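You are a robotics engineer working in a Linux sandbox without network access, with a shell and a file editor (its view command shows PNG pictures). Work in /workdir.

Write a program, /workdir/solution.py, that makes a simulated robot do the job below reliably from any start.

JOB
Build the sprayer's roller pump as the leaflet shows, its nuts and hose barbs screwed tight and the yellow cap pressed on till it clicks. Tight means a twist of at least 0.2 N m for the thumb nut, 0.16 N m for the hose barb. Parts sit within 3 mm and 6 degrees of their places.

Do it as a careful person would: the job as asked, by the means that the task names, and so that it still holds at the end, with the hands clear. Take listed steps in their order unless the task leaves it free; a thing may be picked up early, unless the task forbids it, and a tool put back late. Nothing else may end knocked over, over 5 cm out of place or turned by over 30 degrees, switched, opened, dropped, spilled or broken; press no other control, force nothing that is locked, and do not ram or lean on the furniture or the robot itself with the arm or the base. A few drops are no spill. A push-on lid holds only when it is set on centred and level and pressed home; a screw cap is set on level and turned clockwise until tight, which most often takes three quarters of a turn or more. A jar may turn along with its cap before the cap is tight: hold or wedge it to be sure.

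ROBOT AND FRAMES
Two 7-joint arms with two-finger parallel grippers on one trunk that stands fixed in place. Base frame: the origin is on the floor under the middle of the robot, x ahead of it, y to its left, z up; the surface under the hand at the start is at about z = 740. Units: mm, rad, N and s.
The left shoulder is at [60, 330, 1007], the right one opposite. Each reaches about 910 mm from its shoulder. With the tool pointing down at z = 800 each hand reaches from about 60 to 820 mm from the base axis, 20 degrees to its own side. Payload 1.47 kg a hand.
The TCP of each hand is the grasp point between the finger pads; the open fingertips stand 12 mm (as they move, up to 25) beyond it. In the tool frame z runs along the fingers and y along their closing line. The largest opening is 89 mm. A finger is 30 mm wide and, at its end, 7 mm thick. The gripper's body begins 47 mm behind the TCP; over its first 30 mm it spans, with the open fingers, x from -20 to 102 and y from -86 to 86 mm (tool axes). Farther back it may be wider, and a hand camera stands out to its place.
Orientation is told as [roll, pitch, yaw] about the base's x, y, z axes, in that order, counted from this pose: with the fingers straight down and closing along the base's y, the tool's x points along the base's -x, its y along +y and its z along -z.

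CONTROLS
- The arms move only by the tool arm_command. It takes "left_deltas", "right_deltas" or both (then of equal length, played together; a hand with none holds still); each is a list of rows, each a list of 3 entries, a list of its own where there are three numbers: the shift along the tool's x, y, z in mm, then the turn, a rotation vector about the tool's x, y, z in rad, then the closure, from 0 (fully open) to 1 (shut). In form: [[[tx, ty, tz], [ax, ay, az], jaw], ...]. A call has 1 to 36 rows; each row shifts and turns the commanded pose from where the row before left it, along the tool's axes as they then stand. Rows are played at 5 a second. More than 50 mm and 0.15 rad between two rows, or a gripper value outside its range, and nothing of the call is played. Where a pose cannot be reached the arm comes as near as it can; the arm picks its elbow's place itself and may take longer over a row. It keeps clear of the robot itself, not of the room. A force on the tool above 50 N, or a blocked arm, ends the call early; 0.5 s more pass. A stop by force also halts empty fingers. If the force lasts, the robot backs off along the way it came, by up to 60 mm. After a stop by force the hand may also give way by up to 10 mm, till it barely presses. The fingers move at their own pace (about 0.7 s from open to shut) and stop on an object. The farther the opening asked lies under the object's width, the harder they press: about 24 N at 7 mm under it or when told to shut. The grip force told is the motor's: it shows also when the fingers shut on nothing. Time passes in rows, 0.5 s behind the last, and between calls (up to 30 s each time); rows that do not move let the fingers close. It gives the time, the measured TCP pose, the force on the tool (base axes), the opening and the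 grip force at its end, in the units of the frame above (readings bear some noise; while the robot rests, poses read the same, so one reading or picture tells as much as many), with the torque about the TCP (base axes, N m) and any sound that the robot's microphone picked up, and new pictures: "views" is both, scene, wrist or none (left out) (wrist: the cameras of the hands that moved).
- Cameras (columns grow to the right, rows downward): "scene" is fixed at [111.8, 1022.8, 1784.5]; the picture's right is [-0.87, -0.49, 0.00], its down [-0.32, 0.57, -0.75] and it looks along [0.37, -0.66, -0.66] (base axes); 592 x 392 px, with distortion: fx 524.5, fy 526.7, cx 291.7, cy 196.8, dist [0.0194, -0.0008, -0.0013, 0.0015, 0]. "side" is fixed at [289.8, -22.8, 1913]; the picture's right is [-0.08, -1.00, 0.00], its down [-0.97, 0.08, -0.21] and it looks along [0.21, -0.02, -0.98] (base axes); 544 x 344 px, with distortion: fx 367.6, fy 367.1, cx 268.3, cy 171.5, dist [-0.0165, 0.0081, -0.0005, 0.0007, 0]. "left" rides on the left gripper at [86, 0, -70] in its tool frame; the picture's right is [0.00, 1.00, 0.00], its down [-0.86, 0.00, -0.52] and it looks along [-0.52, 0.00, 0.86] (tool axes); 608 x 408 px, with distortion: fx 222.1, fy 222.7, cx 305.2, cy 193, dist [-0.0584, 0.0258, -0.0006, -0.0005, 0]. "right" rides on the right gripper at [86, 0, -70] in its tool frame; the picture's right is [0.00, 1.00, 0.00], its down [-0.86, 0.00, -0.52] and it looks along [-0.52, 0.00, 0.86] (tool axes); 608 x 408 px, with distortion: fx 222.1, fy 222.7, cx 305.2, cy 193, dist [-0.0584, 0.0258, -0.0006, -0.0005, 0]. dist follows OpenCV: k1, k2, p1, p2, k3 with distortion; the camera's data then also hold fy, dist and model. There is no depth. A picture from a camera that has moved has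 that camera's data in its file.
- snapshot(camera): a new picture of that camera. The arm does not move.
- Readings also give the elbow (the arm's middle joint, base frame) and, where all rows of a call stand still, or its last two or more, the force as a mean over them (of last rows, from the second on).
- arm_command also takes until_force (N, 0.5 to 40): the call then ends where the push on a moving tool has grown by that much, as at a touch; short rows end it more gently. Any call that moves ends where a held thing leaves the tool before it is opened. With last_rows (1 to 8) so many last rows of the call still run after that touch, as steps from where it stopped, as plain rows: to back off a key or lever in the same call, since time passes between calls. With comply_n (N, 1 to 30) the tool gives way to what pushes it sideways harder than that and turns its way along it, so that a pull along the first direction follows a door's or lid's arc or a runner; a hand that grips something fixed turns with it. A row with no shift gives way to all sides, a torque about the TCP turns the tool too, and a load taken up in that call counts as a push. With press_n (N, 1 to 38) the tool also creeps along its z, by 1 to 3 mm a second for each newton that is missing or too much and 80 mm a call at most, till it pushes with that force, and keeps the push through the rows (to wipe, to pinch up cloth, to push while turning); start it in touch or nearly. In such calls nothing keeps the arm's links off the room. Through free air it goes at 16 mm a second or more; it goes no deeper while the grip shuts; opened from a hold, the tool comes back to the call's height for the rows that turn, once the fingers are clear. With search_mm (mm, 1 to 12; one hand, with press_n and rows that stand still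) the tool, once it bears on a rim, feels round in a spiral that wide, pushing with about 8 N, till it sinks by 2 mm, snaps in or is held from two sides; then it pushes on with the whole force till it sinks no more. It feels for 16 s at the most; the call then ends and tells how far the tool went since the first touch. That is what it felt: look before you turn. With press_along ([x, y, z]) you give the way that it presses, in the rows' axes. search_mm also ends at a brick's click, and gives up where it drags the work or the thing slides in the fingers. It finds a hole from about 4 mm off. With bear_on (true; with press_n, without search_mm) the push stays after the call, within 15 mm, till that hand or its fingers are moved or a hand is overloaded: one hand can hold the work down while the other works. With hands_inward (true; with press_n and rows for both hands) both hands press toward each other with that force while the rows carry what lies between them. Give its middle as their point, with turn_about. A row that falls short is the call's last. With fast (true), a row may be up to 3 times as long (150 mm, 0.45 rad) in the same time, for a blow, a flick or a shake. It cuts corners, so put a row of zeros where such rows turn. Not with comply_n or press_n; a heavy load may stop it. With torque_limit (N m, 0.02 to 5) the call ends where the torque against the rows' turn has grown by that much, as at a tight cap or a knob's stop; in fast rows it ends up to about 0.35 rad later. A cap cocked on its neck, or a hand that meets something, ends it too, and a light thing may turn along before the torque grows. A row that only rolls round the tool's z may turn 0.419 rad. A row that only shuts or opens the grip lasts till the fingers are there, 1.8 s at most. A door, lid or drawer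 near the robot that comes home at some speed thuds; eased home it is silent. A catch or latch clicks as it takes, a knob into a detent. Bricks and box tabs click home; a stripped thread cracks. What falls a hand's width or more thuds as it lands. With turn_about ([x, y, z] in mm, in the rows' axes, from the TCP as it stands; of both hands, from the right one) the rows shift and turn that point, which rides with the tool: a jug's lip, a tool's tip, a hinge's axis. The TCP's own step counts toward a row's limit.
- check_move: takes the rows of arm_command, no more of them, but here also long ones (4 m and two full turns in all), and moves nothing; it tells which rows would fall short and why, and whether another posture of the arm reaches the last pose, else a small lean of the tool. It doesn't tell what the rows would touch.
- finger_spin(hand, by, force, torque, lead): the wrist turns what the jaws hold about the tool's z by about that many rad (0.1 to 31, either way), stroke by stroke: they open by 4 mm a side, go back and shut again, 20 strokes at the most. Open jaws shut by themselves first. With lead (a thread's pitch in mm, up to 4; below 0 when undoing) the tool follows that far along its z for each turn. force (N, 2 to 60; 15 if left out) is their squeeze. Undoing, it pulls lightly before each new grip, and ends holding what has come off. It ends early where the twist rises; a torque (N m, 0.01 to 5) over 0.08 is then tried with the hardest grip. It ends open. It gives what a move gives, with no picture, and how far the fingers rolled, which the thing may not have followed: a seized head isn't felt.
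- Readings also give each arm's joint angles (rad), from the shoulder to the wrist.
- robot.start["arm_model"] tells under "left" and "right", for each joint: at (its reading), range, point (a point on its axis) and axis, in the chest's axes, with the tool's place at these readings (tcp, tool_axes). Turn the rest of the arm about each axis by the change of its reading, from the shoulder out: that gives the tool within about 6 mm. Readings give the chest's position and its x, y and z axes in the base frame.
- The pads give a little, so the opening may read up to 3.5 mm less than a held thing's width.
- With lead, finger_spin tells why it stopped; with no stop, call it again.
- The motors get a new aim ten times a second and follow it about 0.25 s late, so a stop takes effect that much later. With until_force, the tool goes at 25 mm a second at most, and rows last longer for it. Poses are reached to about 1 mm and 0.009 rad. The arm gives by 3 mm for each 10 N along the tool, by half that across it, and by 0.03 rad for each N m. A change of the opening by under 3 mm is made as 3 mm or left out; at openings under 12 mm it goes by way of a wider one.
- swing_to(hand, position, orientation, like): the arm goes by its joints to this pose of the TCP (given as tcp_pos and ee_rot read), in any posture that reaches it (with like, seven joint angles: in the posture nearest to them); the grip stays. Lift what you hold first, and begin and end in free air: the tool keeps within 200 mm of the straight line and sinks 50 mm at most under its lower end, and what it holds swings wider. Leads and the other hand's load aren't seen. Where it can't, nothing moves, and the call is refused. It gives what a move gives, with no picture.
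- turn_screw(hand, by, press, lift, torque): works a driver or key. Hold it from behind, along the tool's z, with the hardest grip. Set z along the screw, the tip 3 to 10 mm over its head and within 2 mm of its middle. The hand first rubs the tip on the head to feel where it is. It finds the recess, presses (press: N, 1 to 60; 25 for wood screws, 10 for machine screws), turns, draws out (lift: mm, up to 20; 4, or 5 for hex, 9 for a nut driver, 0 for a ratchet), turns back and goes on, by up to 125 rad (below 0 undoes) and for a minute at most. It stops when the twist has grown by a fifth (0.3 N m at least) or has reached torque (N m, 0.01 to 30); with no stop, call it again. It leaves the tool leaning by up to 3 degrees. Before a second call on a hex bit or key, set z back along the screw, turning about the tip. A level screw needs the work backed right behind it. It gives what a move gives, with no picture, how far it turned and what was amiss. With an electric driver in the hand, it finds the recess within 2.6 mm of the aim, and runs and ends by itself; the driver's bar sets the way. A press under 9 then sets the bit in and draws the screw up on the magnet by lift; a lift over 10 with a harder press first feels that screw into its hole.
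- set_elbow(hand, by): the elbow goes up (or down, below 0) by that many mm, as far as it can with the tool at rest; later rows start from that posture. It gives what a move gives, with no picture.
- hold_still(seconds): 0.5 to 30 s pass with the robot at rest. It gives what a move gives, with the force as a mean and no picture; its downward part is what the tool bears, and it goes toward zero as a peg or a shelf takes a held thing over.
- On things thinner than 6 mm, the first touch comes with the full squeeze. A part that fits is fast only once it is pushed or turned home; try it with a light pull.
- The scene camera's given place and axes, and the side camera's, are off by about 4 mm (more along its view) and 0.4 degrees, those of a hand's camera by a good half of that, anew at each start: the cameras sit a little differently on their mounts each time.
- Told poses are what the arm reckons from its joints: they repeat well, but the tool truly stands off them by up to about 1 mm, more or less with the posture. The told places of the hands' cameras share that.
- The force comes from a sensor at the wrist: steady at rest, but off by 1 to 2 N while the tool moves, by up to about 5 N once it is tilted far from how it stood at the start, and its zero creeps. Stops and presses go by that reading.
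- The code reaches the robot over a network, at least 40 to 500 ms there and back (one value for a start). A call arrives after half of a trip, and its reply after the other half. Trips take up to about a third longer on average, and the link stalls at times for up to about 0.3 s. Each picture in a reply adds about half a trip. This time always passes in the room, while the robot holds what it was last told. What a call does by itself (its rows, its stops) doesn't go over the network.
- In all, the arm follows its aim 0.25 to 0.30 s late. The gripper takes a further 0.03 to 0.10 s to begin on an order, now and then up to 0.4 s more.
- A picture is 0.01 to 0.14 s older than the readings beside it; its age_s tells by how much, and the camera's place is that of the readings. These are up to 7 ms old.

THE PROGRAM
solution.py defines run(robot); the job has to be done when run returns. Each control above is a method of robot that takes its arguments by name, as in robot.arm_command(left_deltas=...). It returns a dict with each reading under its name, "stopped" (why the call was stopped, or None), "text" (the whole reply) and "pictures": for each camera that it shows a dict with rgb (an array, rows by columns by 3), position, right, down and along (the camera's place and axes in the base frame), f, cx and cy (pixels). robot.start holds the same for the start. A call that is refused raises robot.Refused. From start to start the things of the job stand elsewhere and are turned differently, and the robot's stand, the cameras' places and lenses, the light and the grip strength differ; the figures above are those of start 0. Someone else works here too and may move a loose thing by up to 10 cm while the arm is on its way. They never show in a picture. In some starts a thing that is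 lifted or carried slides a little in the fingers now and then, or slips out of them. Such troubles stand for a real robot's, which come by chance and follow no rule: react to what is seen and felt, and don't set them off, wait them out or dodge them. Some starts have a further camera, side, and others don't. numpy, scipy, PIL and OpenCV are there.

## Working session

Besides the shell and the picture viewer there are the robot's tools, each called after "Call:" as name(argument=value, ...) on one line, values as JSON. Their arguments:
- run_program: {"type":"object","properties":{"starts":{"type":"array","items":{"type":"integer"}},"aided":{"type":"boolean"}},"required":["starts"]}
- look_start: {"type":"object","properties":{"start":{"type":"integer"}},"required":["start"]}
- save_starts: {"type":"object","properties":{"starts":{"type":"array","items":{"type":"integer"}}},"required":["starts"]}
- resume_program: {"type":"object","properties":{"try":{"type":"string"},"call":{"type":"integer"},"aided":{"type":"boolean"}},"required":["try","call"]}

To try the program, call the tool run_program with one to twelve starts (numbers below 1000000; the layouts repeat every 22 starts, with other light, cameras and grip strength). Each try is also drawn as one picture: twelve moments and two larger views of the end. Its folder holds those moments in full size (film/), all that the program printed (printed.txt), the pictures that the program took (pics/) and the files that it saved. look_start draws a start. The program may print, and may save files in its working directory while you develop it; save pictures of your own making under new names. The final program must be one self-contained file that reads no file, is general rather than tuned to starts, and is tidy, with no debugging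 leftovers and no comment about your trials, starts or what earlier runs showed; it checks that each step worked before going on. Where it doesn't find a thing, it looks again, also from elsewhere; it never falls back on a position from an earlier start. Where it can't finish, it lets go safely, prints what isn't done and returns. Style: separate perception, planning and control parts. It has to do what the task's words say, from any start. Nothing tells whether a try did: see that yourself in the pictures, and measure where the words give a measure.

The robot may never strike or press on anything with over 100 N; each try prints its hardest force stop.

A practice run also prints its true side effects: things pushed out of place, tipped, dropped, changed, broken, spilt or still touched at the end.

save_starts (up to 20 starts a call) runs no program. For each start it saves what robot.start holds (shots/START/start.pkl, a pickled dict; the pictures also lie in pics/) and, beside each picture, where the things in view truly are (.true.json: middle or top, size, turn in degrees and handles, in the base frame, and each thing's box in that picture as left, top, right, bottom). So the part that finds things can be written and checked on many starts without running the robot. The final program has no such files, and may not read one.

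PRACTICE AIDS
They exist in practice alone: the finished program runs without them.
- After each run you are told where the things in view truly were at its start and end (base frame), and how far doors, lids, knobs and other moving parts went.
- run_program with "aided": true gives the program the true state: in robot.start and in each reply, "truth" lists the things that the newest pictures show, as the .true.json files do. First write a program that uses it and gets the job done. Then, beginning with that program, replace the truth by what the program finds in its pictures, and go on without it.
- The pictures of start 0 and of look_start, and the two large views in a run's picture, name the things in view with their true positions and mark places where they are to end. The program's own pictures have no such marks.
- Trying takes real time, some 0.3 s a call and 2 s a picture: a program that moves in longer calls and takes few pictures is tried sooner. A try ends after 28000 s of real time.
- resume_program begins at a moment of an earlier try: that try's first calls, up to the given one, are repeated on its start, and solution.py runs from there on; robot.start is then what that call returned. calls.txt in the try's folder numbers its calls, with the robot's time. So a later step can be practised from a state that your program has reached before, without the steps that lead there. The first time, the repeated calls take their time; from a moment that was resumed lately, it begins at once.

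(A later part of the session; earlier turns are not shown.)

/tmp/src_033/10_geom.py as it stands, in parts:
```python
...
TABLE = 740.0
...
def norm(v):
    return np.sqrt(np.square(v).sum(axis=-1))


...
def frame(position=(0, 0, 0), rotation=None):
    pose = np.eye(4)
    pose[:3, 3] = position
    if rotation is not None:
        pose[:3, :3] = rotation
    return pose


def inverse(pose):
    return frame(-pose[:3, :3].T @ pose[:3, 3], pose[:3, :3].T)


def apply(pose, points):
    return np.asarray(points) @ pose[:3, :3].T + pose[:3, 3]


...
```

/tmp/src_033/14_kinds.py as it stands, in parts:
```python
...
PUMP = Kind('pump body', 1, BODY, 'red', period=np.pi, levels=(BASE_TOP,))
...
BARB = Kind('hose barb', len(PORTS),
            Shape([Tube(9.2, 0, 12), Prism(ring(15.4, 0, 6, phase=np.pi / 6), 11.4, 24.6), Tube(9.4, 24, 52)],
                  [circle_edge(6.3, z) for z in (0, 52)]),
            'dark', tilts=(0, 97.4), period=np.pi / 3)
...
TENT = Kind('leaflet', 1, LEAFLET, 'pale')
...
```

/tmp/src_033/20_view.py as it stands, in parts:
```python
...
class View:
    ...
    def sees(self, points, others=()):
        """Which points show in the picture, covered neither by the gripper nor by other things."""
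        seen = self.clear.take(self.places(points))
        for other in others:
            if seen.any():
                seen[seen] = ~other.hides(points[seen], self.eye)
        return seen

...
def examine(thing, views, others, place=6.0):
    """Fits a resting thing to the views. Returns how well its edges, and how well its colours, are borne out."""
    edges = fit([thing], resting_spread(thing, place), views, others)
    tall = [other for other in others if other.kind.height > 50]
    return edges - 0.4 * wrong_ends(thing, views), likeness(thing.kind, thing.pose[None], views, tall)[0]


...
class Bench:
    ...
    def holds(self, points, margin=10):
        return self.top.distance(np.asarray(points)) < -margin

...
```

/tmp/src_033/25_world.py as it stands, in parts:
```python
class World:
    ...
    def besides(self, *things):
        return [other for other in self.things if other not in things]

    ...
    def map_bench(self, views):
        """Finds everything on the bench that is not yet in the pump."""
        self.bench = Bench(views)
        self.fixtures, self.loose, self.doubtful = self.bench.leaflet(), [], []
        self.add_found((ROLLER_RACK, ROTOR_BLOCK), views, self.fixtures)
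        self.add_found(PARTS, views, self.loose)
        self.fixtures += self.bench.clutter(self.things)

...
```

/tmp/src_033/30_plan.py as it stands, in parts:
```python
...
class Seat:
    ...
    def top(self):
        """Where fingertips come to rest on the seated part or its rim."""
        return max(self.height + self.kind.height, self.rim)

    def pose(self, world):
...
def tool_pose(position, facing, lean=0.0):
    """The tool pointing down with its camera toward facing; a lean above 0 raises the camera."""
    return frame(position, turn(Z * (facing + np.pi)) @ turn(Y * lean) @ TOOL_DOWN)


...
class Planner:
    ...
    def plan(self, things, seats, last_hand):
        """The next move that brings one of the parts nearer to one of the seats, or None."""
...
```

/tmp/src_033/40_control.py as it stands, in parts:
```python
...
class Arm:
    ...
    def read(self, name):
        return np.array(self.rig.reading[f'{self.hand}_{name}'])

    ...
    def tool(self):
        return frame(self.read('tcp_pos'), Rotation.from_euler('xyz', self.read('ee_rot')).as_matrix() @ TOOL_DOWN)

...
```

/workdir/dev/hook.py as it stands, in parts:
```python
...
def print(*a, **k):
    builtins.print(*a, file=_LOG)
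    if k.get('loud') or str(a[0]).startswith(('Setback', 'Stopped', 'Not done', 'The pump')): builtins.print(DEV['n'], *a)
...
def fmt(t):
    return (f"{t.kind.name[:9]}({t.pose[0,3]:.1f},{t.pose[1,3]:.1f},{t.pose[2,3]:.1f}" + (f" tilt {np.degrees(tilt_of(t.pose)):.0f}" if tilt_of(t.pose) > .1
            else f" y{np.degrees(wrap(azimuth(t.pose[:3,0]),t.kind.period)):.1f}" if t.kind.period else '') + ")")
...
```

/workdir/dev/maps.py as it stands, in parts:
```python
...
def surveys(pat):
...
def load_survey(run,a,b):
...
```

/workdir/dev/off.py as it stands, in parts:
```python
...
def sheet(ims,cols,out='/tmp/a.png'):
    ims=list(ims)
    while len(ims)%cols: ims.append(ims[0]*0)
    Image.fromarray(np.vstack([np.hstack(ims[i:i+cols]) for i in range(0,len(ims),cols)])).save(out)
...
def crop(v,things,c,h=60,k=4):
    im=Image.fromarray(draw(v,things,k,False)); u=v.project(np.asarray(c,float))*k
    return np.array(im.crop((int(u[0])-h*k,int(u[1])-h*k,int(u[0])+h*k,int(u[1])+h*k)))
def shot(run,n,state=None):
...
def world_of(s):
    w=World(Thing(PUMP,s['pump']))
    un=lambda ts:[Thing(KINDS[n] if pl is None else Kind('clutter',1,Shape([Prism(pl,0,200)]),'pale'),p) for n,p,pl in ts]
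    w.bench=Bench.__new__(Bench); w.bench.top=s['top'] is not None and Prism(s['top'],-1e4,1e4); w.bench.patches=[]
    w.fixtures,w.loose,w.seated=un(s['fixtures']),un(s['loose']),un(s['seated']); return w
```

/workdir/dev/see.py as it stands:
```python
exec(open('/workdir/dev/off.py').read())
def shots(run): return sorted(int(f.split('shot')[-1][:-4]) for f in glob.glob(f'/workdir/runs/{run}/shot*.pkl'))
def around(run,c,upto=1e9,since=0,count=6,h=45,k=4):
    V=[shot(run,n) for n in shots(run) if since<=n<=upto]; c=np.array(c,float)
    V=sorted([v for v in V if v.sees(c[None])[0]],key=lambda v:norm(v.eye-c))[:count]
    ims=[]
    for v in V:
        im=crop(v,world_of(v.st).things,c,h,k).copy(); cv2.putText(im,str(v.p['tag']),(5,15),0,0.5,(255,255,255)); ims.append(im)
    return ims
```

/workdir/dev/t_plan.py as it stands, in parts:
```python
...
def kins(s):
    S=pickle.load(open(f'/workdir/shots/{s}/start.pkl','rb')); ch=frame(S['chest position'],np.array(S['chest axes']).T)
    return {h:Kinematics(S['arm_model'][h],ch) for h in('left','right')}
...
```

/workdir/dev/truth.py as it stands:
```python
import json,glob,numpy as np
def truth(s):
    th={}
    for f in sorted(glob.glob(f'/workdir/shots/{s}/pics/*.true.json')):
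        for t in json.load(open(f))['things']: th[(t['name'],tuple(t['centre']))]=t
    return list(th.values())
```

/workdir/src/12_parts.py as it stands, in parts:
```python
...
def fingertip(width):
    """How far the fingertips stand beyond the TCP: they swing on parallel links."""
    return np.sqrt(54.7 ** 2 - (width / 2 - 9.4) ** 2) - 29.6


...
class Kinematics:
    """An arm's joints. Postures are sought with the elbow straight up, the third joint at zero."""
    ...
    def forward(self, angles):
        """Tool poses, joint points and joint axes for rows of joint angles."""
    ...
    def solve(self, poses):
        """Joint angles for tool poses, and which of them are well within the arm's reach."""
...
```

```bash
cd /workdir && for s in 206 146; do echo == $s; grep -B3 "fingers missed" runs/033_start$s/log.txt | grep -v -e '^--' -e missed | awk 'NR%3!=0' | cut -c1-200; done; grep -h -B3 "missed the hose" runs/02[5-8]*/log.txt | cut -c1-120; echo; grep -h -A9 -E "# plan.*hose.*tilt.*lean -3" runs/02[5-8]*/log.txt runs/033*/log.txt | grep -A1 until_force | grep -v -e until_force -e '^--' | awk '{for(i=1;i<=NF;i++) if($i=="w") printf "%s ", $(i+1)}'
```

```text
== 206
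743 r arm_c 8 {'until_force': 4.0} t1380 [391.2  78.9 770.9] F [ 1.9  0.1 -1. ] w 32.8 g 0.1 tw -0.04  
744 r arm_c 1  t1381 [391.5  79.7 772.8] F [1.8 0.1 1.7] w 21.2 g 20.2 tw -0.04  
797 l arm_c 8 {'until_force': 4.0} t1469 [392.2  79.1 770.1] F [ 0.3  0.5 -0.1] w 32.8 g 0.1 tw 0.01  
798 l arm_c 1  t1470 [392.4  79.2 771.7] F [-0.5  1.2  2.8] w 22.0 g 22.0 tw 0.02  
926 l arm_c 8 {'until_force': 4.0} t1712 [436.6 -50.4 770.2] F [-0.3  0.5  0. ] w 33.1 g 0.0 tw -0.01  
927 l arm_c 1  t1714 [436.7 -50.8 771.7] F [-0.3 -0.3  2.3] w 22.4 g 22.6 tw -0.01  
979 r arm_c 8 {'until_force': 4.0} t1801 [437.2 -49.3 770.7] F [-1.6 -1.6 -0.4] w 32.4 g 0.0 tw 0.01  
980 r arm_c 1  t1802 [437.3 -49.7 771.7] F [-2.3 -2.1  2.2] w 22.8 g 23.0 tw 0.03  
1031 l arm_c 8 {'until_force': 4.0} t1880 [436.  -49.4 769.6] F [ 0.   0.2 -0.3] w 32.8 g 0.0 tw -0.02  
1032 l arm_c 1  t1881 [436.4 -50.1 771.2] F [ 0.4 -0.6  2.5] w 23.1 g 23.1 tw -0.02  
1084 r arm_c 8 {'until_force': 4.0} t1972 [437.8 -50.2 771.1] F [-1.4 -1.7 -0.2] w 32.8 g 0.0 tw 0.01  
1085 r arm_c 1  t1973 [438.2 -50.6 771.9] F [-2.2 -2.3  2.3] w 21.6 g 22.3 tw 0.03  
== 146
644 r arm_c 8 {'until_force': 4.0} t1209 [ 472.7 -297.9  770.9] F [ 0.5 -0.1  0.5] w 33.3 g 0.2 tw 0.03  
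645 r arm_c 1  t1210 [ 473.1 -298.8  772.9] F [ 0.1 -1.   4.6] w 21.3 g 23.6 tw 0.03  
762 r arm_c 8 {'until_force': 4.0} t1428 [ 472.  -297.8  770.3] F [ 0.2 -0.2  0.4] w 32.8 g 0.0 tw 0.03  
763 r arm_c 1  t1429 [ 472.8 -299.   772.8] F [-0.4 -1.1  5.3] w 21.3 g 25.2 tw 0.05  
709 r arm_c 8 {'until_force': 4.0} t1178 [ 679.  -214.2  771.1] F [ 0.4 -0.4  0.5] w 32.6 g 0.1 tw 0.01  
710 r arm_c 1  t1180 [ 678.9 -214.2  771.2] F [ 0.3 -0.4  0.3] w 10.9 g 0.1 tw 0.00  
711 r arm_c 1  t1181 [ 678.9 -214.2  771.2] F [ 0.  -0.5  0.5] w 32.6 g 0.1 tw 0.00  
Setback: the fingers missed the hose barb.

19.6 20.0 10.9 19.5 19.5 19.6 19.6 20.0 19.6 20.0 19.6 19.6 19.6 19.6 20.0 19.6 19.6 19.6 19.6 19.6 19.6 19.5 20.1 19.6 19.6 19.5 19.5 19.6 19.6 20.1 19.8 19.4 20.5 21.3 20.0 21.3 19.5 19.6 19.6 19.6 21.2 22.0 19.6 22.4 22.8 23.1 21.6 19.6 19.6 19.6 19.6 19.6 19.9 19.8 20.1 19.5 20.0 
```

```bash
cd /workdir && cat > /tmp/v.py <<'E'
exec(open('/workdir/dev/see.py').read())
ims=[]
for run,n in [('033_start206',741),('033_start206',924),('033_start146',642),('033_start205',762),('033_start205',815),('033_start205',696)]:
    v=shot(run,n); w=world_of(v.st); t=min([t for t in w.loose if t.kind is BARB],key=lambda t:norm(t.middle-v.tool[:3,3]))
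    examine(t,[v],w.besides(t),3.0)
    ims.append(crop(v,[t],t.middle,50,5))
sheet(ims,3)
E
python /tmp/v.py
```

```text
(no output)
```

View /tmp/a.png

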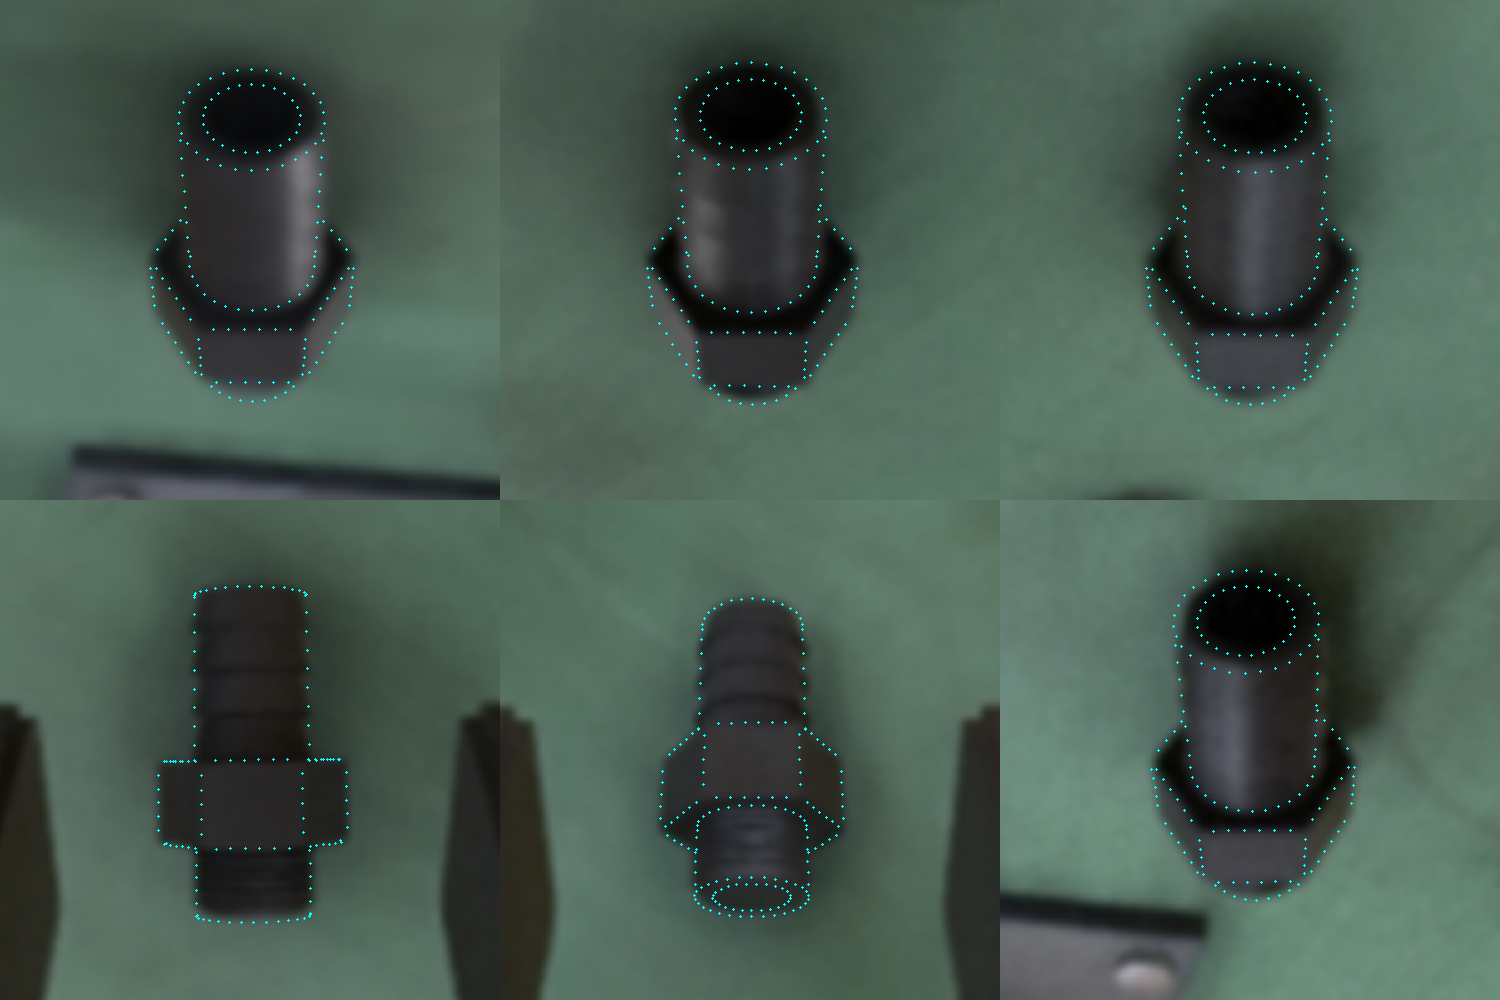

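```bash
cd /workdir && cat dev/t_plan.py | head -30; cat > /tmp/v.py <<'E'
exec(open('/workdir/dev/see.py').read())
import re
for run,n in [('033_start206',741),('033_start206',924),('033_start146',642),('033_start205',762),('033_start205',815),('033_start205',968),('033_start205',696)]:
    v=shot(run,n); w=world_of(v.st); t=min([t for t in w.loose if t.kind is BARB],key=lambda t:norm(t.middle-v.tool[:3,3]))
    examine(t,[v],w.besides(t),3.0)
    l=[l for l in open(f'/workdir/runs/{run}/log.txt') if l.startswith(f'{n+2} ')][0]
    p=np.array(re.search(r't\d+ \[(.*?)\]',l).group(1).split(),float); tool=frame(p,v.tool[:3,:3])
    c=apply(tool,[[x,0,fingertip(19)-b] for b in (0,25) for x in (-15.3,15.3)])
    a=(c-t.pose[:3,3])@t.axis
    print(run,n,'along',a,'z',c[:,2]-TABLE,'side',apply(inverse(tool),t.middle)[1].round(1),'slant',(tool[:3,1]@t.axis).round(2),'axis z',t.pose[2,3].round(1))
E
python /tmp/v.py; ls runs/033_start205/ | grep -v -e shot -e state; ls runs/033_start205/film
```

```text
exec(open('/workdir/dev/off.py').read())
def get_world(s): return world_of(pickle.load(open(f'/workdir/dev/worlds/{s}.pkl','rb')))
def kins(s):
    S=pickle.load(open(f'/workdir/shots/{s}/start.pkl','rb')); ch=frame(S['chest position'],np.array(S['chest axes']).T)
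    return {h:Kinematics(S['arm_model'][h],ch) for h in('left','right')}
def lean_of(T): return np.degrees(np.arcsin(T[2,0]))
def simulate(s,w,stop=False,K=None):
    P=Planner(w,K or kins(s)); free=list(SEATS); log=[]; t0=time.time(); n=0; hand='left'; worst=0
    while free:
        kind=free[0].kind; seats=[x for x in free if x.kind is kind]; plan=None
        ths=[t for t in w.loose if t.kind is kind]; t1=time.time()
        plan=P.plan(ths,seats,hand); hand=plan.hand if plan else hand; worst=max(worst,time.time()-t1)
        n+=1
        if not plan or n>42:
            if stop: return P,ths,seats
            log.append(f'\n   FAIL {[fmt(t) for t in ths]}\n'); free=[x for x in free if x.kind is not kind]; continue
        t=plan.thing; lean=lean_of(plan.grasp.tool)
        if not plan.seat or plan.cost>4 or abs(lean)>1: log.append(f"{t.kind.name[:3]}{plan.hand[0]}{'' if plan.seat else '>'}{'%.0f'%lean if abs(lean)>1 else ''}{'!' if plan.grasp.opening<plan.grasp.width+10 else ''}({plan.cost:.1f})")
        t.pose=plan.release@inverse(plan.grasp.tool)@t.pose
        if t.kind.two_ended and t.axis[2]<-.9: t.pose=turned(t.pose,X*np.pi,t.middle)
        if plan.seat: t.pose=plan.seat.pose(w); w.loose.remove(t); w.seated.append(t); free.remove(plan.seat)
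    print(s,'%.0fs(%.0f)'%(time.time()-t0,worst),n,' '.join(log),flush=True)
ALL=[s for s in range(22) if s!=20]
if __name__=='__main__':
    for s in eval(sys.argv[1]): simulate(s,get_world(s))
033_start206 741 along [22.99 50.54 33.86 61.42] z [18.64  1.54 39.37 22.27] side 0.1 slant 0.0 axis z 756.4
033_start206 924 along [23.12 50.56 34.2  61.63] z [17.91  0.83 38.65 21.58] side -0.1 slant 0.0 axis z 756.4
033_start146 642 along [22.71 49.86 34.24 61.39] z [18.66  1.54 39.38 22.25] side -0.0 slant 0.01 axis z 755.8
033_start205 762 along [16.17 39.8   0.29 23.92] z [ 2.2  18.28 23.48 39.55] side -0.2 slant -0.01 axis z 756.7
033_start205 815 along [ -7.06   5.8  -29.74 -16.89] z [ 1.76 27.51 15.27 41.02] side 0.4 slant 0.0 axis z 756.3
033_start205 968 along [ -7.18   5.6  -29.9  -17.12] z [ 2.66 28.41 16.17 41.92] side 0.1 slant -0.0 axis z 756.6
033_start205 696 along [22.84 50.07 34.23 61.47] z [18.54  1.44 39.27 22.17] side 0.2 slant -0.02 axis z 756.1
calls.txt
film
film.png
log.txt
pics
printed.txt
solution.py
00_0s.png
01_96s.png
02_162s.png
03_313s.png
04_603s.png
05_915s.png
06_1128s.png
07_1568s.png
08_2212s.png
09_2910s.png
10_3229s.png
11_3598s.png
```

```bash
cd /workdir && sed -n '762,767p' runs/033_start205/calls.txt | cut -c1-200; cat > solution.py <<'E'
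import cv2, numpy as np
def run(robot):
    ims=[]
    for op in (44.5, 44.5, 10.8):
        r=robot.arm_command(right_deltas=[[[0,0,0],[0,0,0],1-op/89]], views='wrist')
        print(op, r['right_width'], r['right_grasp_force'], r['right_tcp_pos'])
        r=robot.snapshot(camera='right'); ims.append(r['pictures']['right']['rgb'][:,100:500])
    cv2.imwrite('seq.png', np.hstack(ims)[...,::-1])
E
```

```text
762 1275.7 s arm_command
763 1277.9 s arm_command
764 1278.9 s arm_command
765 1279.9 s arm_command
766 1282.2 s arm_command
767 1283.2 s arm_command
```

Call:
resume_program(try="033_start205", call=764, aided=true)

```text
start 205: the program ran to its end; ended at 1284 s after 6 calls; force stops 0; side effects: none; picture: runs/034_start205/film.png
truly, at the start (base frame, mm): slotted rotor middle [700.0, -99.0, 795.0], turned -80.0 degrees; pump roller middle [696.0, -416.0, 762.0], turned -122.0 degrees; pump roller middle [401.0, 4.0, 762.0], turned 105.0 degrees; pump roller middle [676.0, -312.0, 762.0], turned 6.0 degrees; pump roller middle [708.0, -203.0, 762.0], turned 124.0 degrees; pump roller middle [556.0, -400.0, 762.0], turned -68.0 degrees; pump roller middle [645.0, -182.0, 762.0], turned 160.0 degrees; pump roller middle [800.0, -302.0, 762.0], turned -13.0 degrees; pump roller middle [358.0, -232.0, 762.0], turned 28.0 degrees; end plate middle [728.0, 309.0, 752.0], turned -15.0 degrees; shaft seal middle [466.0, 363.0, 744.0], turned 129.0 degrees; pump bearing middle [446.0, 261.0, 745.0], turned -66.0 degrees; thumb nut middle [489.0, -46.0, 751.0], turned 170.0 degrees; thumb nut middle [688.0, -261.0, 751.0], turned 55.0 degrees; thumb nut middle [737.0, -285.0, 751.0], turned -5.0 degrees; thumb nut middle [782.0,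 -346.0, 751.0], turned -90.0 degrees
truly, at the end (base frame, mm): slotted rotor middle [601.0, 0.0, 808.0], turned -45.0 degrees; pump roller middle [600.0, -33.0, 792.0], turned -40.0 degrees; pump roller middle [600.0, 34.0, 792.0], turned 117.0 degrees; pump roller middle [577.0, -23.0, 792.0], turned 43.0 degrees; pump roller middle [624.0, -23.0, 792.0], turned 76.0 degrees; pump roller middle [577.0, 24.0, 792.0], turned -88.0 degrees; pump roller middle [566.0, 0.0, 792.0], turned 177.0 degrees; pump roller middle [633.0, 0.0, 792.0], turned 52.0 degrees; pump roller middle [623.0, 23.0, 792.0], turned 32.0 degrees; end plate middle [600.0, -1.0, 827.0], turned -90.0 degrees; shaft seal middle [601.0, 0.0, 827.0], turned 101.0 degrees; pump bearing middle [601.0, 0.0, 836.0], turned -79.0 degrees; thumb nut middle [641.0, 41.0, 834.0], turned -45.0 degrees; thumb nut middle [559.0, 41.0, 834.0], turned 97.0 degrees; thumb nut middle [559.0, -41.0, 834.0], turned 20.0 degrees; thumb nut middle [641.0, -41.0, 834.0], turned -36.0 degrees
44.5 44.5 0.1 [859.3, -374.5, 771.5]
44.5 44.5 0.0 [859.3, -374.5, 771.5]
10.8 10.4 0.1 [859.3, -374.5, 771.5]
```

View /workdir/runs/034_start205/seq.png

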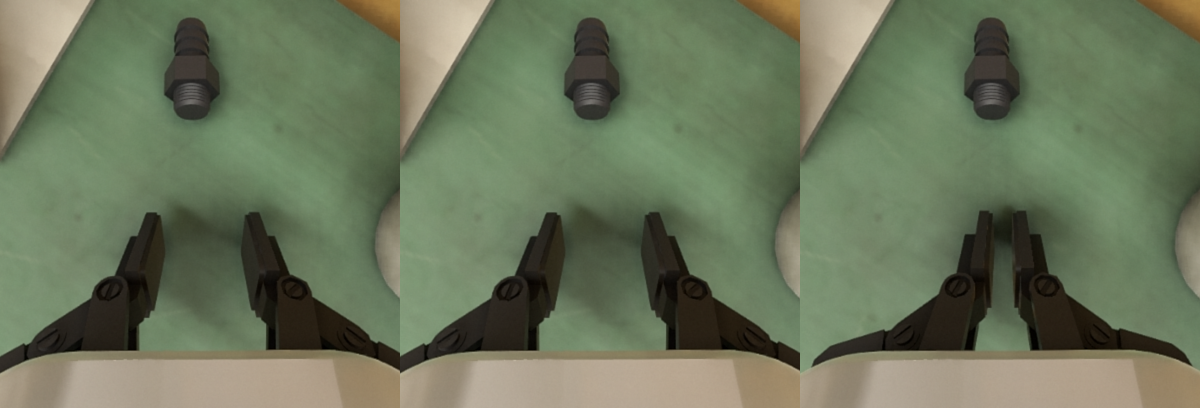

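```bash
cd /workdir && cat > /tmp/v.py <<'E'
__name__='x'
exec(open('/workdir/dev/t_plan.py').read())
K=kins(0)['right']; print(K.limits.T, K.shoulder)
a=np.zeros((1,7)); T,p,ax=K.forward(a); print(p[0],T[0,:3,3])
for bend in (0.6,0.4,0.25,0.1):
    Kinematics.LEAST_BEND=bend; out=[]
    for lean in (0,0.5,0.75,1.0,1.13):
        R=np.arange(600,1000,2.); z=TABLE+1.5+15.3*np.sin(lean)+25*np.cos(lean)
        an,f=K.solve([tool_pose([60+r,-330,z],0,lean) for r in R]); r=R[f].max(); out.append((lean,int(r+25*np.sin(lean)),an[f][-1][[1,3,5]].round(2).tolist()))
    print(bend,out)
from truth import truth
far=[]
for s in range(22):
    try: far.append(max((round(min(norm(np.array(t['centre'][:2])-[60,y]) for y in(330,-330))),t['name'][-6:]) for t in truth(s)))
    except Exception as e: pass
print(far)
E
python /tmp/v.py; grep -h "TRUE NEW" runs/0{25,26,27,28,32,33}*/log.txt | sed 's/[][,]//g' | awk '{x=$(NF-3);y=$(NF-2); d=sqrt((x-60)^2+((y>0?y:-y)-330)^2); if(d>780) print int(d),$0}'
```

```text
[[-3.05 -2.02 -3.05 -0.05 -3.05 -1.66 -3.05]
 [ 3.05  2.06  3.05  3.16  3.05  3.11  3.05]] [  59.87 -330.02 1006.8 ]
[[  59.87 -330.02 1006.8 ]
 [  59.87 -330.02 1006.8 ]
 [  59.84 -330.   1299.79]
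 [ 112.39 -330.06 1299.77]
 [  34.86 -329.99 1642.21]
 [  34.86 -329.99 1642.21]
 [ -41.11 -329.96 1739.27]] [ -41.11 -330.01 1889.07]
0.6 [(0, 720, [1.25, 0.64, 1.25]), (0.5, 837, [1.34, 0.65, 0.64]), (0.75, 877, [1.45, 0.61, 0.34]), (1.0, 891, [1.53, 0.64, -0.03]), (1.13, 888, [1.58, 0.65, -0.22])]
0.4 [(0, 726, [1.38, 0.41, 1.35]), (0.5, 843, [1.48, 0.4, 0.76]), (0.75, 881, [1.56, 0.4, 0.43]), (1.0, 897, [1.64, 0.43, 0.07]), (1.13, 892, [1.65, 0.52, -0.16])]
0.25 [(0, 726, [1.38, 0.41, 1.35]), (0.5, 843, [1.48, 0.4, 0.76]), (0.75, 881, [1.56, 0.4, 0.43]), (1.0, 897, [1.64, 0.43, 0.07]), (1.13, 894, [1.71, 0.4, -0.1])]
0.1 [(0, 726, [1.38, 0.41, 1.35]), (0.5, 843, [1.48, 0.4, 0.76]), (0.75, 881, [1.56, 0.4, 0.43]), (1.0, 897, [1.64, 0.43, 0.07]), (1.13, 894, [1.71, 0.4, -0.1])]
[(777, 'mb nut'), (765, 'mb nut'), (768, 'roller'), (839, 'roller'), (802, 't seal'), (770, 'mb nut'), (860, 'earing'), (741, 'roller'), (846, 'roller'), (744, 'roller'), (834, 't seal'), (786, 'earing'), (745, 'roller'), (731, 'mb nut'), (732, 'mb nut'), (768, 'mb nut'), (734, 'roller'), (773, 'roller'), (728, 'roller'), (798, 'roller'), (806, 't seal'), (784, 'roller')]
795    # TRUE NEW 174 pump roller 793.0 21.0 749.0 90
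785    # TRUE NEW 185 pump roller 790.0 -39.0 750.0 90
806    # TRUE NEW 89 pump roller 801.0 11.0 750.0 90
861    # TRUE NEW 325 pump bearing 907.0 -486.0 758.0 90
827    # TRUE NEW 677 shaft seal 885.0 265.0 744.0 0
```

```bash
cd /workdir && cat > /tmp/v.py <<'E'
import re,glob,numpy as np,collections
rows=collections.defaultdict(list)
for f in sorted(sum([glob.glob(f'/workdir/runs/{r}_*/log.txt') for r in('025','026','027','028','032','033')],[])):
    if 'start40' in f: continue
    for l in open(f):
        m=re.match(r'\s+# held (\d+) (.{3,5}?)\s+\| \[(.*?)\] \[(.*?)\] (\S+) \| \[(.*?)\] \[(.*?)\] (\S+)(?: true \[(.*?)\] tilt (\d+))?',l)
        if m:
            g=lambda i:np.array(m[i].split(),float)
            rows[m[2]].append((float(m[5]),float(m[8]),g(7)[1],g(6)[0],g(6)[2],int(m[10]) if m[10] else -1,f[15:26],m[1]))
for k,r in rows.items():
    a=np.array([x[:6] for x in r]); print(k,len(r),'pitch pct',np.percentile(a[:,2],[1,10,50,90,99]).round(1),'gain pct',np.percentile(a[:,1]-a[:,0],[50,90,99]).round(2))
    print('    ',[(x[6],x[7],x[0],x[1],float(x[2]),x[5]) for x in r if x[1]-x[0]>0.2 or 1<x[5]<80][:14])
E
python /tmp/v.py
```

```text
rotor 81 pitch pct [-6.5  0.   0.5  1.   8.6] gain pct [0.01 0.38 0.59]
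     [('25_start25/', '53', 0.22, 0.82, 15.0, 15), ('27_start31/', '257', 0.31, 0.77, -2.4, -1), ('27_start31/', '259', 0.5, 0.73, -2.1, -1), ('33_start208', '52', 0.38, 0.85, -6.7, 7), ('33_start208', '54', 0.42, 0.81, -6.4, 7), ('33_start210', '52', 0.37, 0.75, 4.2, 4), ('33_start210', '54', 0.33, 0.79, 4.2, 4), ('33_start210', '120', 0.29, 0.86, 6.8, 7), ('33_start210', '122', 0.26, 0.85, 7.0, 7), ('33_start210', '188', 0.55, 0.77, 4.2, 4), ('33_start210', '190', 0.37, 0.82, 4.2, 4)]
rolle 412 pitch pct [-2.2 -1.8  3.3  5.   5.7] gain pct [0.16 0.25 0.33]
     [('25_start23/', '121', 0.58, 0.79, 5.0, 0), ('25_start23/', '123', 0.69, 0.91, 3.9, 0), ('25_start24/', '102', 0.72, 0.92, 3.6, 0), ('25_start24/', '220', 0.55, 0.76, 3.7, 0), ('25_start24/', '222', 0.66, 0.93, 3.2, 0), ('25_start24/', '260', 0.51, 0.76, 2.0, 0), ('25_start25/', '138', 0.61, 0.82, 3.0, 0), ('25_start25/', '161', 0.62, 0.87, 3.0, 0), ('25_start25/', '207', 0.41, 0.74, 2.7, 0), ('25_start25/', '209', 0.7, 0.97, 3.4, 0), ('25_start25/', '329', 0.49, 0.71, 2.0, 0), ('25_start26/', '77', 0.71, 0.96, 3.7, 0), ('25_start26/', '101', 0.63, 0.84, 3.8, 0), ('25_start26/', '124', 0.6, 0.86, 3.8, 0)]
end p 59 pitch pct [-1.5 -0.1  0.1  0.4  0.9] gain pct [0.   0.04 0.4 ]
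     [('25_start27/', '312', 0.29, 0.65, 1.2, 1), ('28_start44/', '472', 0.31, 0.61, 0.4, 0), ('33_start148', '367', 0.29, 0.69, 0.0, 0), ('33_start205', '287', 0.26, 0.66, 0.1, 0)]
thumb 196 pitch pct [-0.4 -0.1  0.1  0.4  0.6] gain pct [0.   0.02 0.03]
     []
seal 46 pitch pct [-3.4 -3.  -2.3 -1.4 -1. ] gain pct [0.1  0.16 0.19]
     []
beari 46 pitch pct [-1.2 -0.8 -0.4 -0.2  1.4] gain pct [0.01 0.05 0.23]
     [('33_start148', '676', 0.46, 0.8, 2.4, 1)]
hose 90 pitch pct [1.  1.8 2.3 3.  3.6] gain pct [0.11 0.17 0.2 ]
     []
cap 44 pitch pct [-1.  -0.5  1.4  3.6  5.4] gain pct [0.08 0.29 0.35]
     [('25_start24/', '912', 0.48, 0.71, 3.4, -1), ('27_start31/', '1208', 0.41, 0.71, 1.5, -1), ('33_start107', '806', 0.42, 0.75, 1.5, -1), ('33_start107', '808', 0.4, 0.76, 2.1, -1), ('33_start148', '905', 0.46, 0.76, 2.4, -1), ('33_start207', '786', 0.47, 0.69, 0.9, -1), ('33_start208', '1009', 0.5, 0.76, 3.4, -1), ('33_start208', '1011', 0.56, 0.77, 3.5, -1), ('33_start210', '1018', 0.51, 0.83, 5.6, -1)]
```

```bash
cd /workdir && awk '/^972/{f=1} f&&/== state|# map|# plan/' runs/033_start205/log.txt | sed -E 's/# map.*(lack.*)/\1/' | tr '\n' ';' | cut -c1-700; echo; awk '/^819/{f=1} f&&/== state|# map|# plan/' runs/033_start205/log.txt | sed -E 's/# map.*(lack.*)/\1/' | head -8; cat > /tmp/v.py <<'E'
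exec(open('/workdir/dev/see.py').read())
sheet(around('033_start205',[950,-300,750],since=973,upto=1100,count=8,h=40,k=4),4)
E
python /tmp/v.py
```

```text
== state 973 next hose barb 2;   lack {'hose barb': 1};== state 1027 next hose barb 2;   lack {'hose barb': 1};== state 1075 next hose barb 2;   lack {'hose barb': 1};== state 1125 next hose barb 2;   lack {'hose barb': 1};== state 1175 next hose barb 2;   lack {'hose barb': 1};== state 1225 next hose barb 2;   lack {'hose barb': 1};== state 1276 next hose barb 2;   lack {'hose barb': 1};== state 1327 next hose barb 2;   lack {'hose barb': 1};== state 1377 next hose barb 2;   lack {'hose barb': 1};

== state 820 next hose barb 2
   lack {'hose barb': 1}
== state 873 next hose barb 2
   lack {'hose barb': 1}
== state 923 next hose barb 2
   lack {}
== state 964 next hose barb 2
   # plan right hose barb(929.3,-315.0,756.5 tilt 98) lean 57 face 29 open 45/19 cost 13.8 -> [ 656.82 -530.62  768.43]
```

View /tmp/a.png

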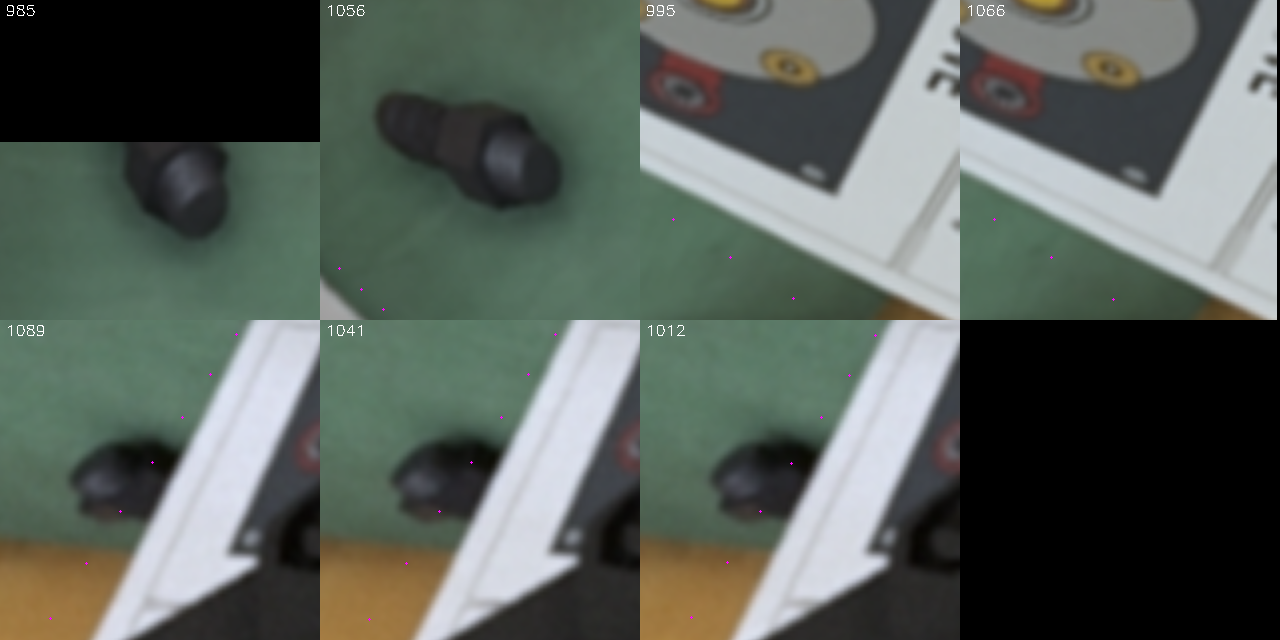

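```bash
cd /workdir && export OMP_NUM_THREADS=1 OPENBLAS_NUM_THREADS=1; cat > /tmp/v.py <<'E'
__name__='x'
exec(open('/workdir/dev/maps.py').read())
ims=[]
for key in [k for k in surveys('033_start205') if 800<k[1]<1100]:
    V,w,T=load_survey(*key); w.map_bench(V)
    print(key,[fmt(t) for t in w.loose if t.kind is BARB],[fmt(t) for t in w.doubtful if t.kind is BARB], [fmt(t) for t in w.fixtures],w.bench.holds([950,-300,750]),w.bench.top.plan[:,0].max())
    cells=w.bench.cells[::2,::2]+10*Z; n=np.zeros(cells.shape[:2])
    for v in V:
        d=cells-v.eye; good=v.sees(cells.reshape(-1,3),[t for t in w.things if t.kind in(TENT,PUMP)]).reshape(n.shape)&(norm(d)<520)
        n+=good
    reach=np.min([norm(cells[...,:2]-[60,y]) for y in(330,-330)],0)<900
    im=cv2.applyColorMap((np.minimum(n,4)*60).astype(np.uint8),cv2.COLORMAP_JET)[...,::-1].copy(); im[~reach]//=2; im[~w.bench.holds(cells,0)]//=3
    ims.append(cv2.resize(im[::-1,::-1],None,fx=3,fy=3,interpolation=cv2.INTER_NEAREST))
sheet(ims,2)
E
python /tmp/v.py
```

```text
('033_start205', 820, 873) [] ['hose b(926.7,-313.9,756.5 tilt 98)', 'hose b(955.0,-443.1,756.3 tilt 97)', 'hose b(578.2,88.2,764.3 tilt 97)', 'hose b(617.2,146.5,764.4 tilt 97)', 'hose b(575.4,113.5,747.9 y8.2)', 'hose b(929.4,-594.2,756.4 tilt 97)', 'hose b(659.5,67.9,764.3 tilt 97)'] ['leafle(818.0,-30.1,740.0 tilt 90)', 'rack(559.4,-260.3,739.9 y0.2)', 'block(549.5,214.4,739.9 y-0.2)', 'clutte(0.0,0.0,740.0)', 'clutte(0.0,0.0,740.0)', 'clutte(0.0,0.0,740.0)', 'clutte(0.0,0.0,740.0)'] True 1035.0
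('033_start205', 873, 923) [] ['hose b(929.1,-314.5,756.7 tilt 98)', 'hose b(577.6,88.0,764.3 tilt 97)', 'hose b(959.3,-456.6,740.0 y-20.4)', 'hose b(647.5,-79.4,764.4 tilt 98)', 'hose b(582.5,106.6,763.8 tilt 96)'] ['leafle(818.0,-30.1,740.0 tilt 90)', 'rack(559.2,-260.2,739.9 y0.1)', 'block(549.3,214.1,739.6 y-0.2)', 'clutte(0.0,0.0,740.0)', 'clutte(0.0,0.0,740.0)'] True 1035.0
('033_start205', 923, 964) ['hose b(929.3,-315.0,756.5 tilt 98)'] ['hose b(578.7,86.9,764.3 tilt 98)', 'hose b(582.8,106.8,764.1 tilt 97)'] ['leafle(818.0,-30.1,740.0 tilt 90)', 'rack(559.7,-260.3,740.2 y0.0)', 'block(549.8,214.3,740.2 y-0.2)', 'clutte(0.0,0.0,740.0)', 'clutte(0.0,0.0,740.0)', 'clutte(0.0,0.0,740.0)'] True 1035.0
('033_start205', 973, 1027) [] ['hose b(931.0,-313.3,756.4 tilt 97)', 'hose b(934.8,-623.7,756.4 tilt 97)', 'hose b(577.7,87.9,764.3 tilt 97)', 'hose b(956.7,-453.8,740.0 y-20.6)', 'hose b(573.3,109.6,747.9 y15.9)', 'hose b(669.5,34.1,740.0 y-16.3)'] ['leafle(818.0,-30.1,740.0 tilt 90)', 'rack(559.4,-260.4,739.8 y0.1)', 'block(549.3,214.4,739.9 y-0.3)', 'clutte(0.0,0.0,740.0)', 'clutte(0.0,0.0,740.0)', 'clutte(0.0,0.0,740.0)', 'clutte(0.0,0.0,740.0)'] True 1035.0
('033_start205', 1027, 1075) [] ['hose b(930.6,-314.0,756.8 tilt 98)', 'hose b(578.2,88.0,764.2 tilt 97)', 'hose b(572.0,108.1,748.1 y13.1)', 'hose b(956.7,-454.3,739.9 y-26.3)', 'hose b(655.3,-73.7,764.3 tilt 97)'] ['leafle(818.0,-30.1,740.0 tilt 90)', 'rack(559.4,-260.2,739.7 y0.0)', 'block(549.3,214.3,739.7 y-0.2)', 'clutte(0.0,0.0,740.0)', 'clutte(0.0,0.0,740.0)'] True 1035.0
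('033_start205', 1075, 1125) [] ['hose b(932.2,-314.4,756.3 tilt 97)', 'hose b(573.8,110.2,748.0 y15.2)', 'hose b(674.7,66.2,764.4 tilt 97)', 'hose b(562.2,72.9,748.0 y-3.7)'] ['leafle(818.0,-30.1,740.0 tilt 90)', 'rack(559.6,-260.5,740.1 y0.0)', 'block(549.4,214.5,740.0 y-0.1)', 'clutte(0.0,0.0,740.0)', 'clutte(0.0,0.0,740.0)', 'clutte(0.0,0.0,740.0)', 'clutte(0.0,0.0,740.0)'] True 1035.0
```

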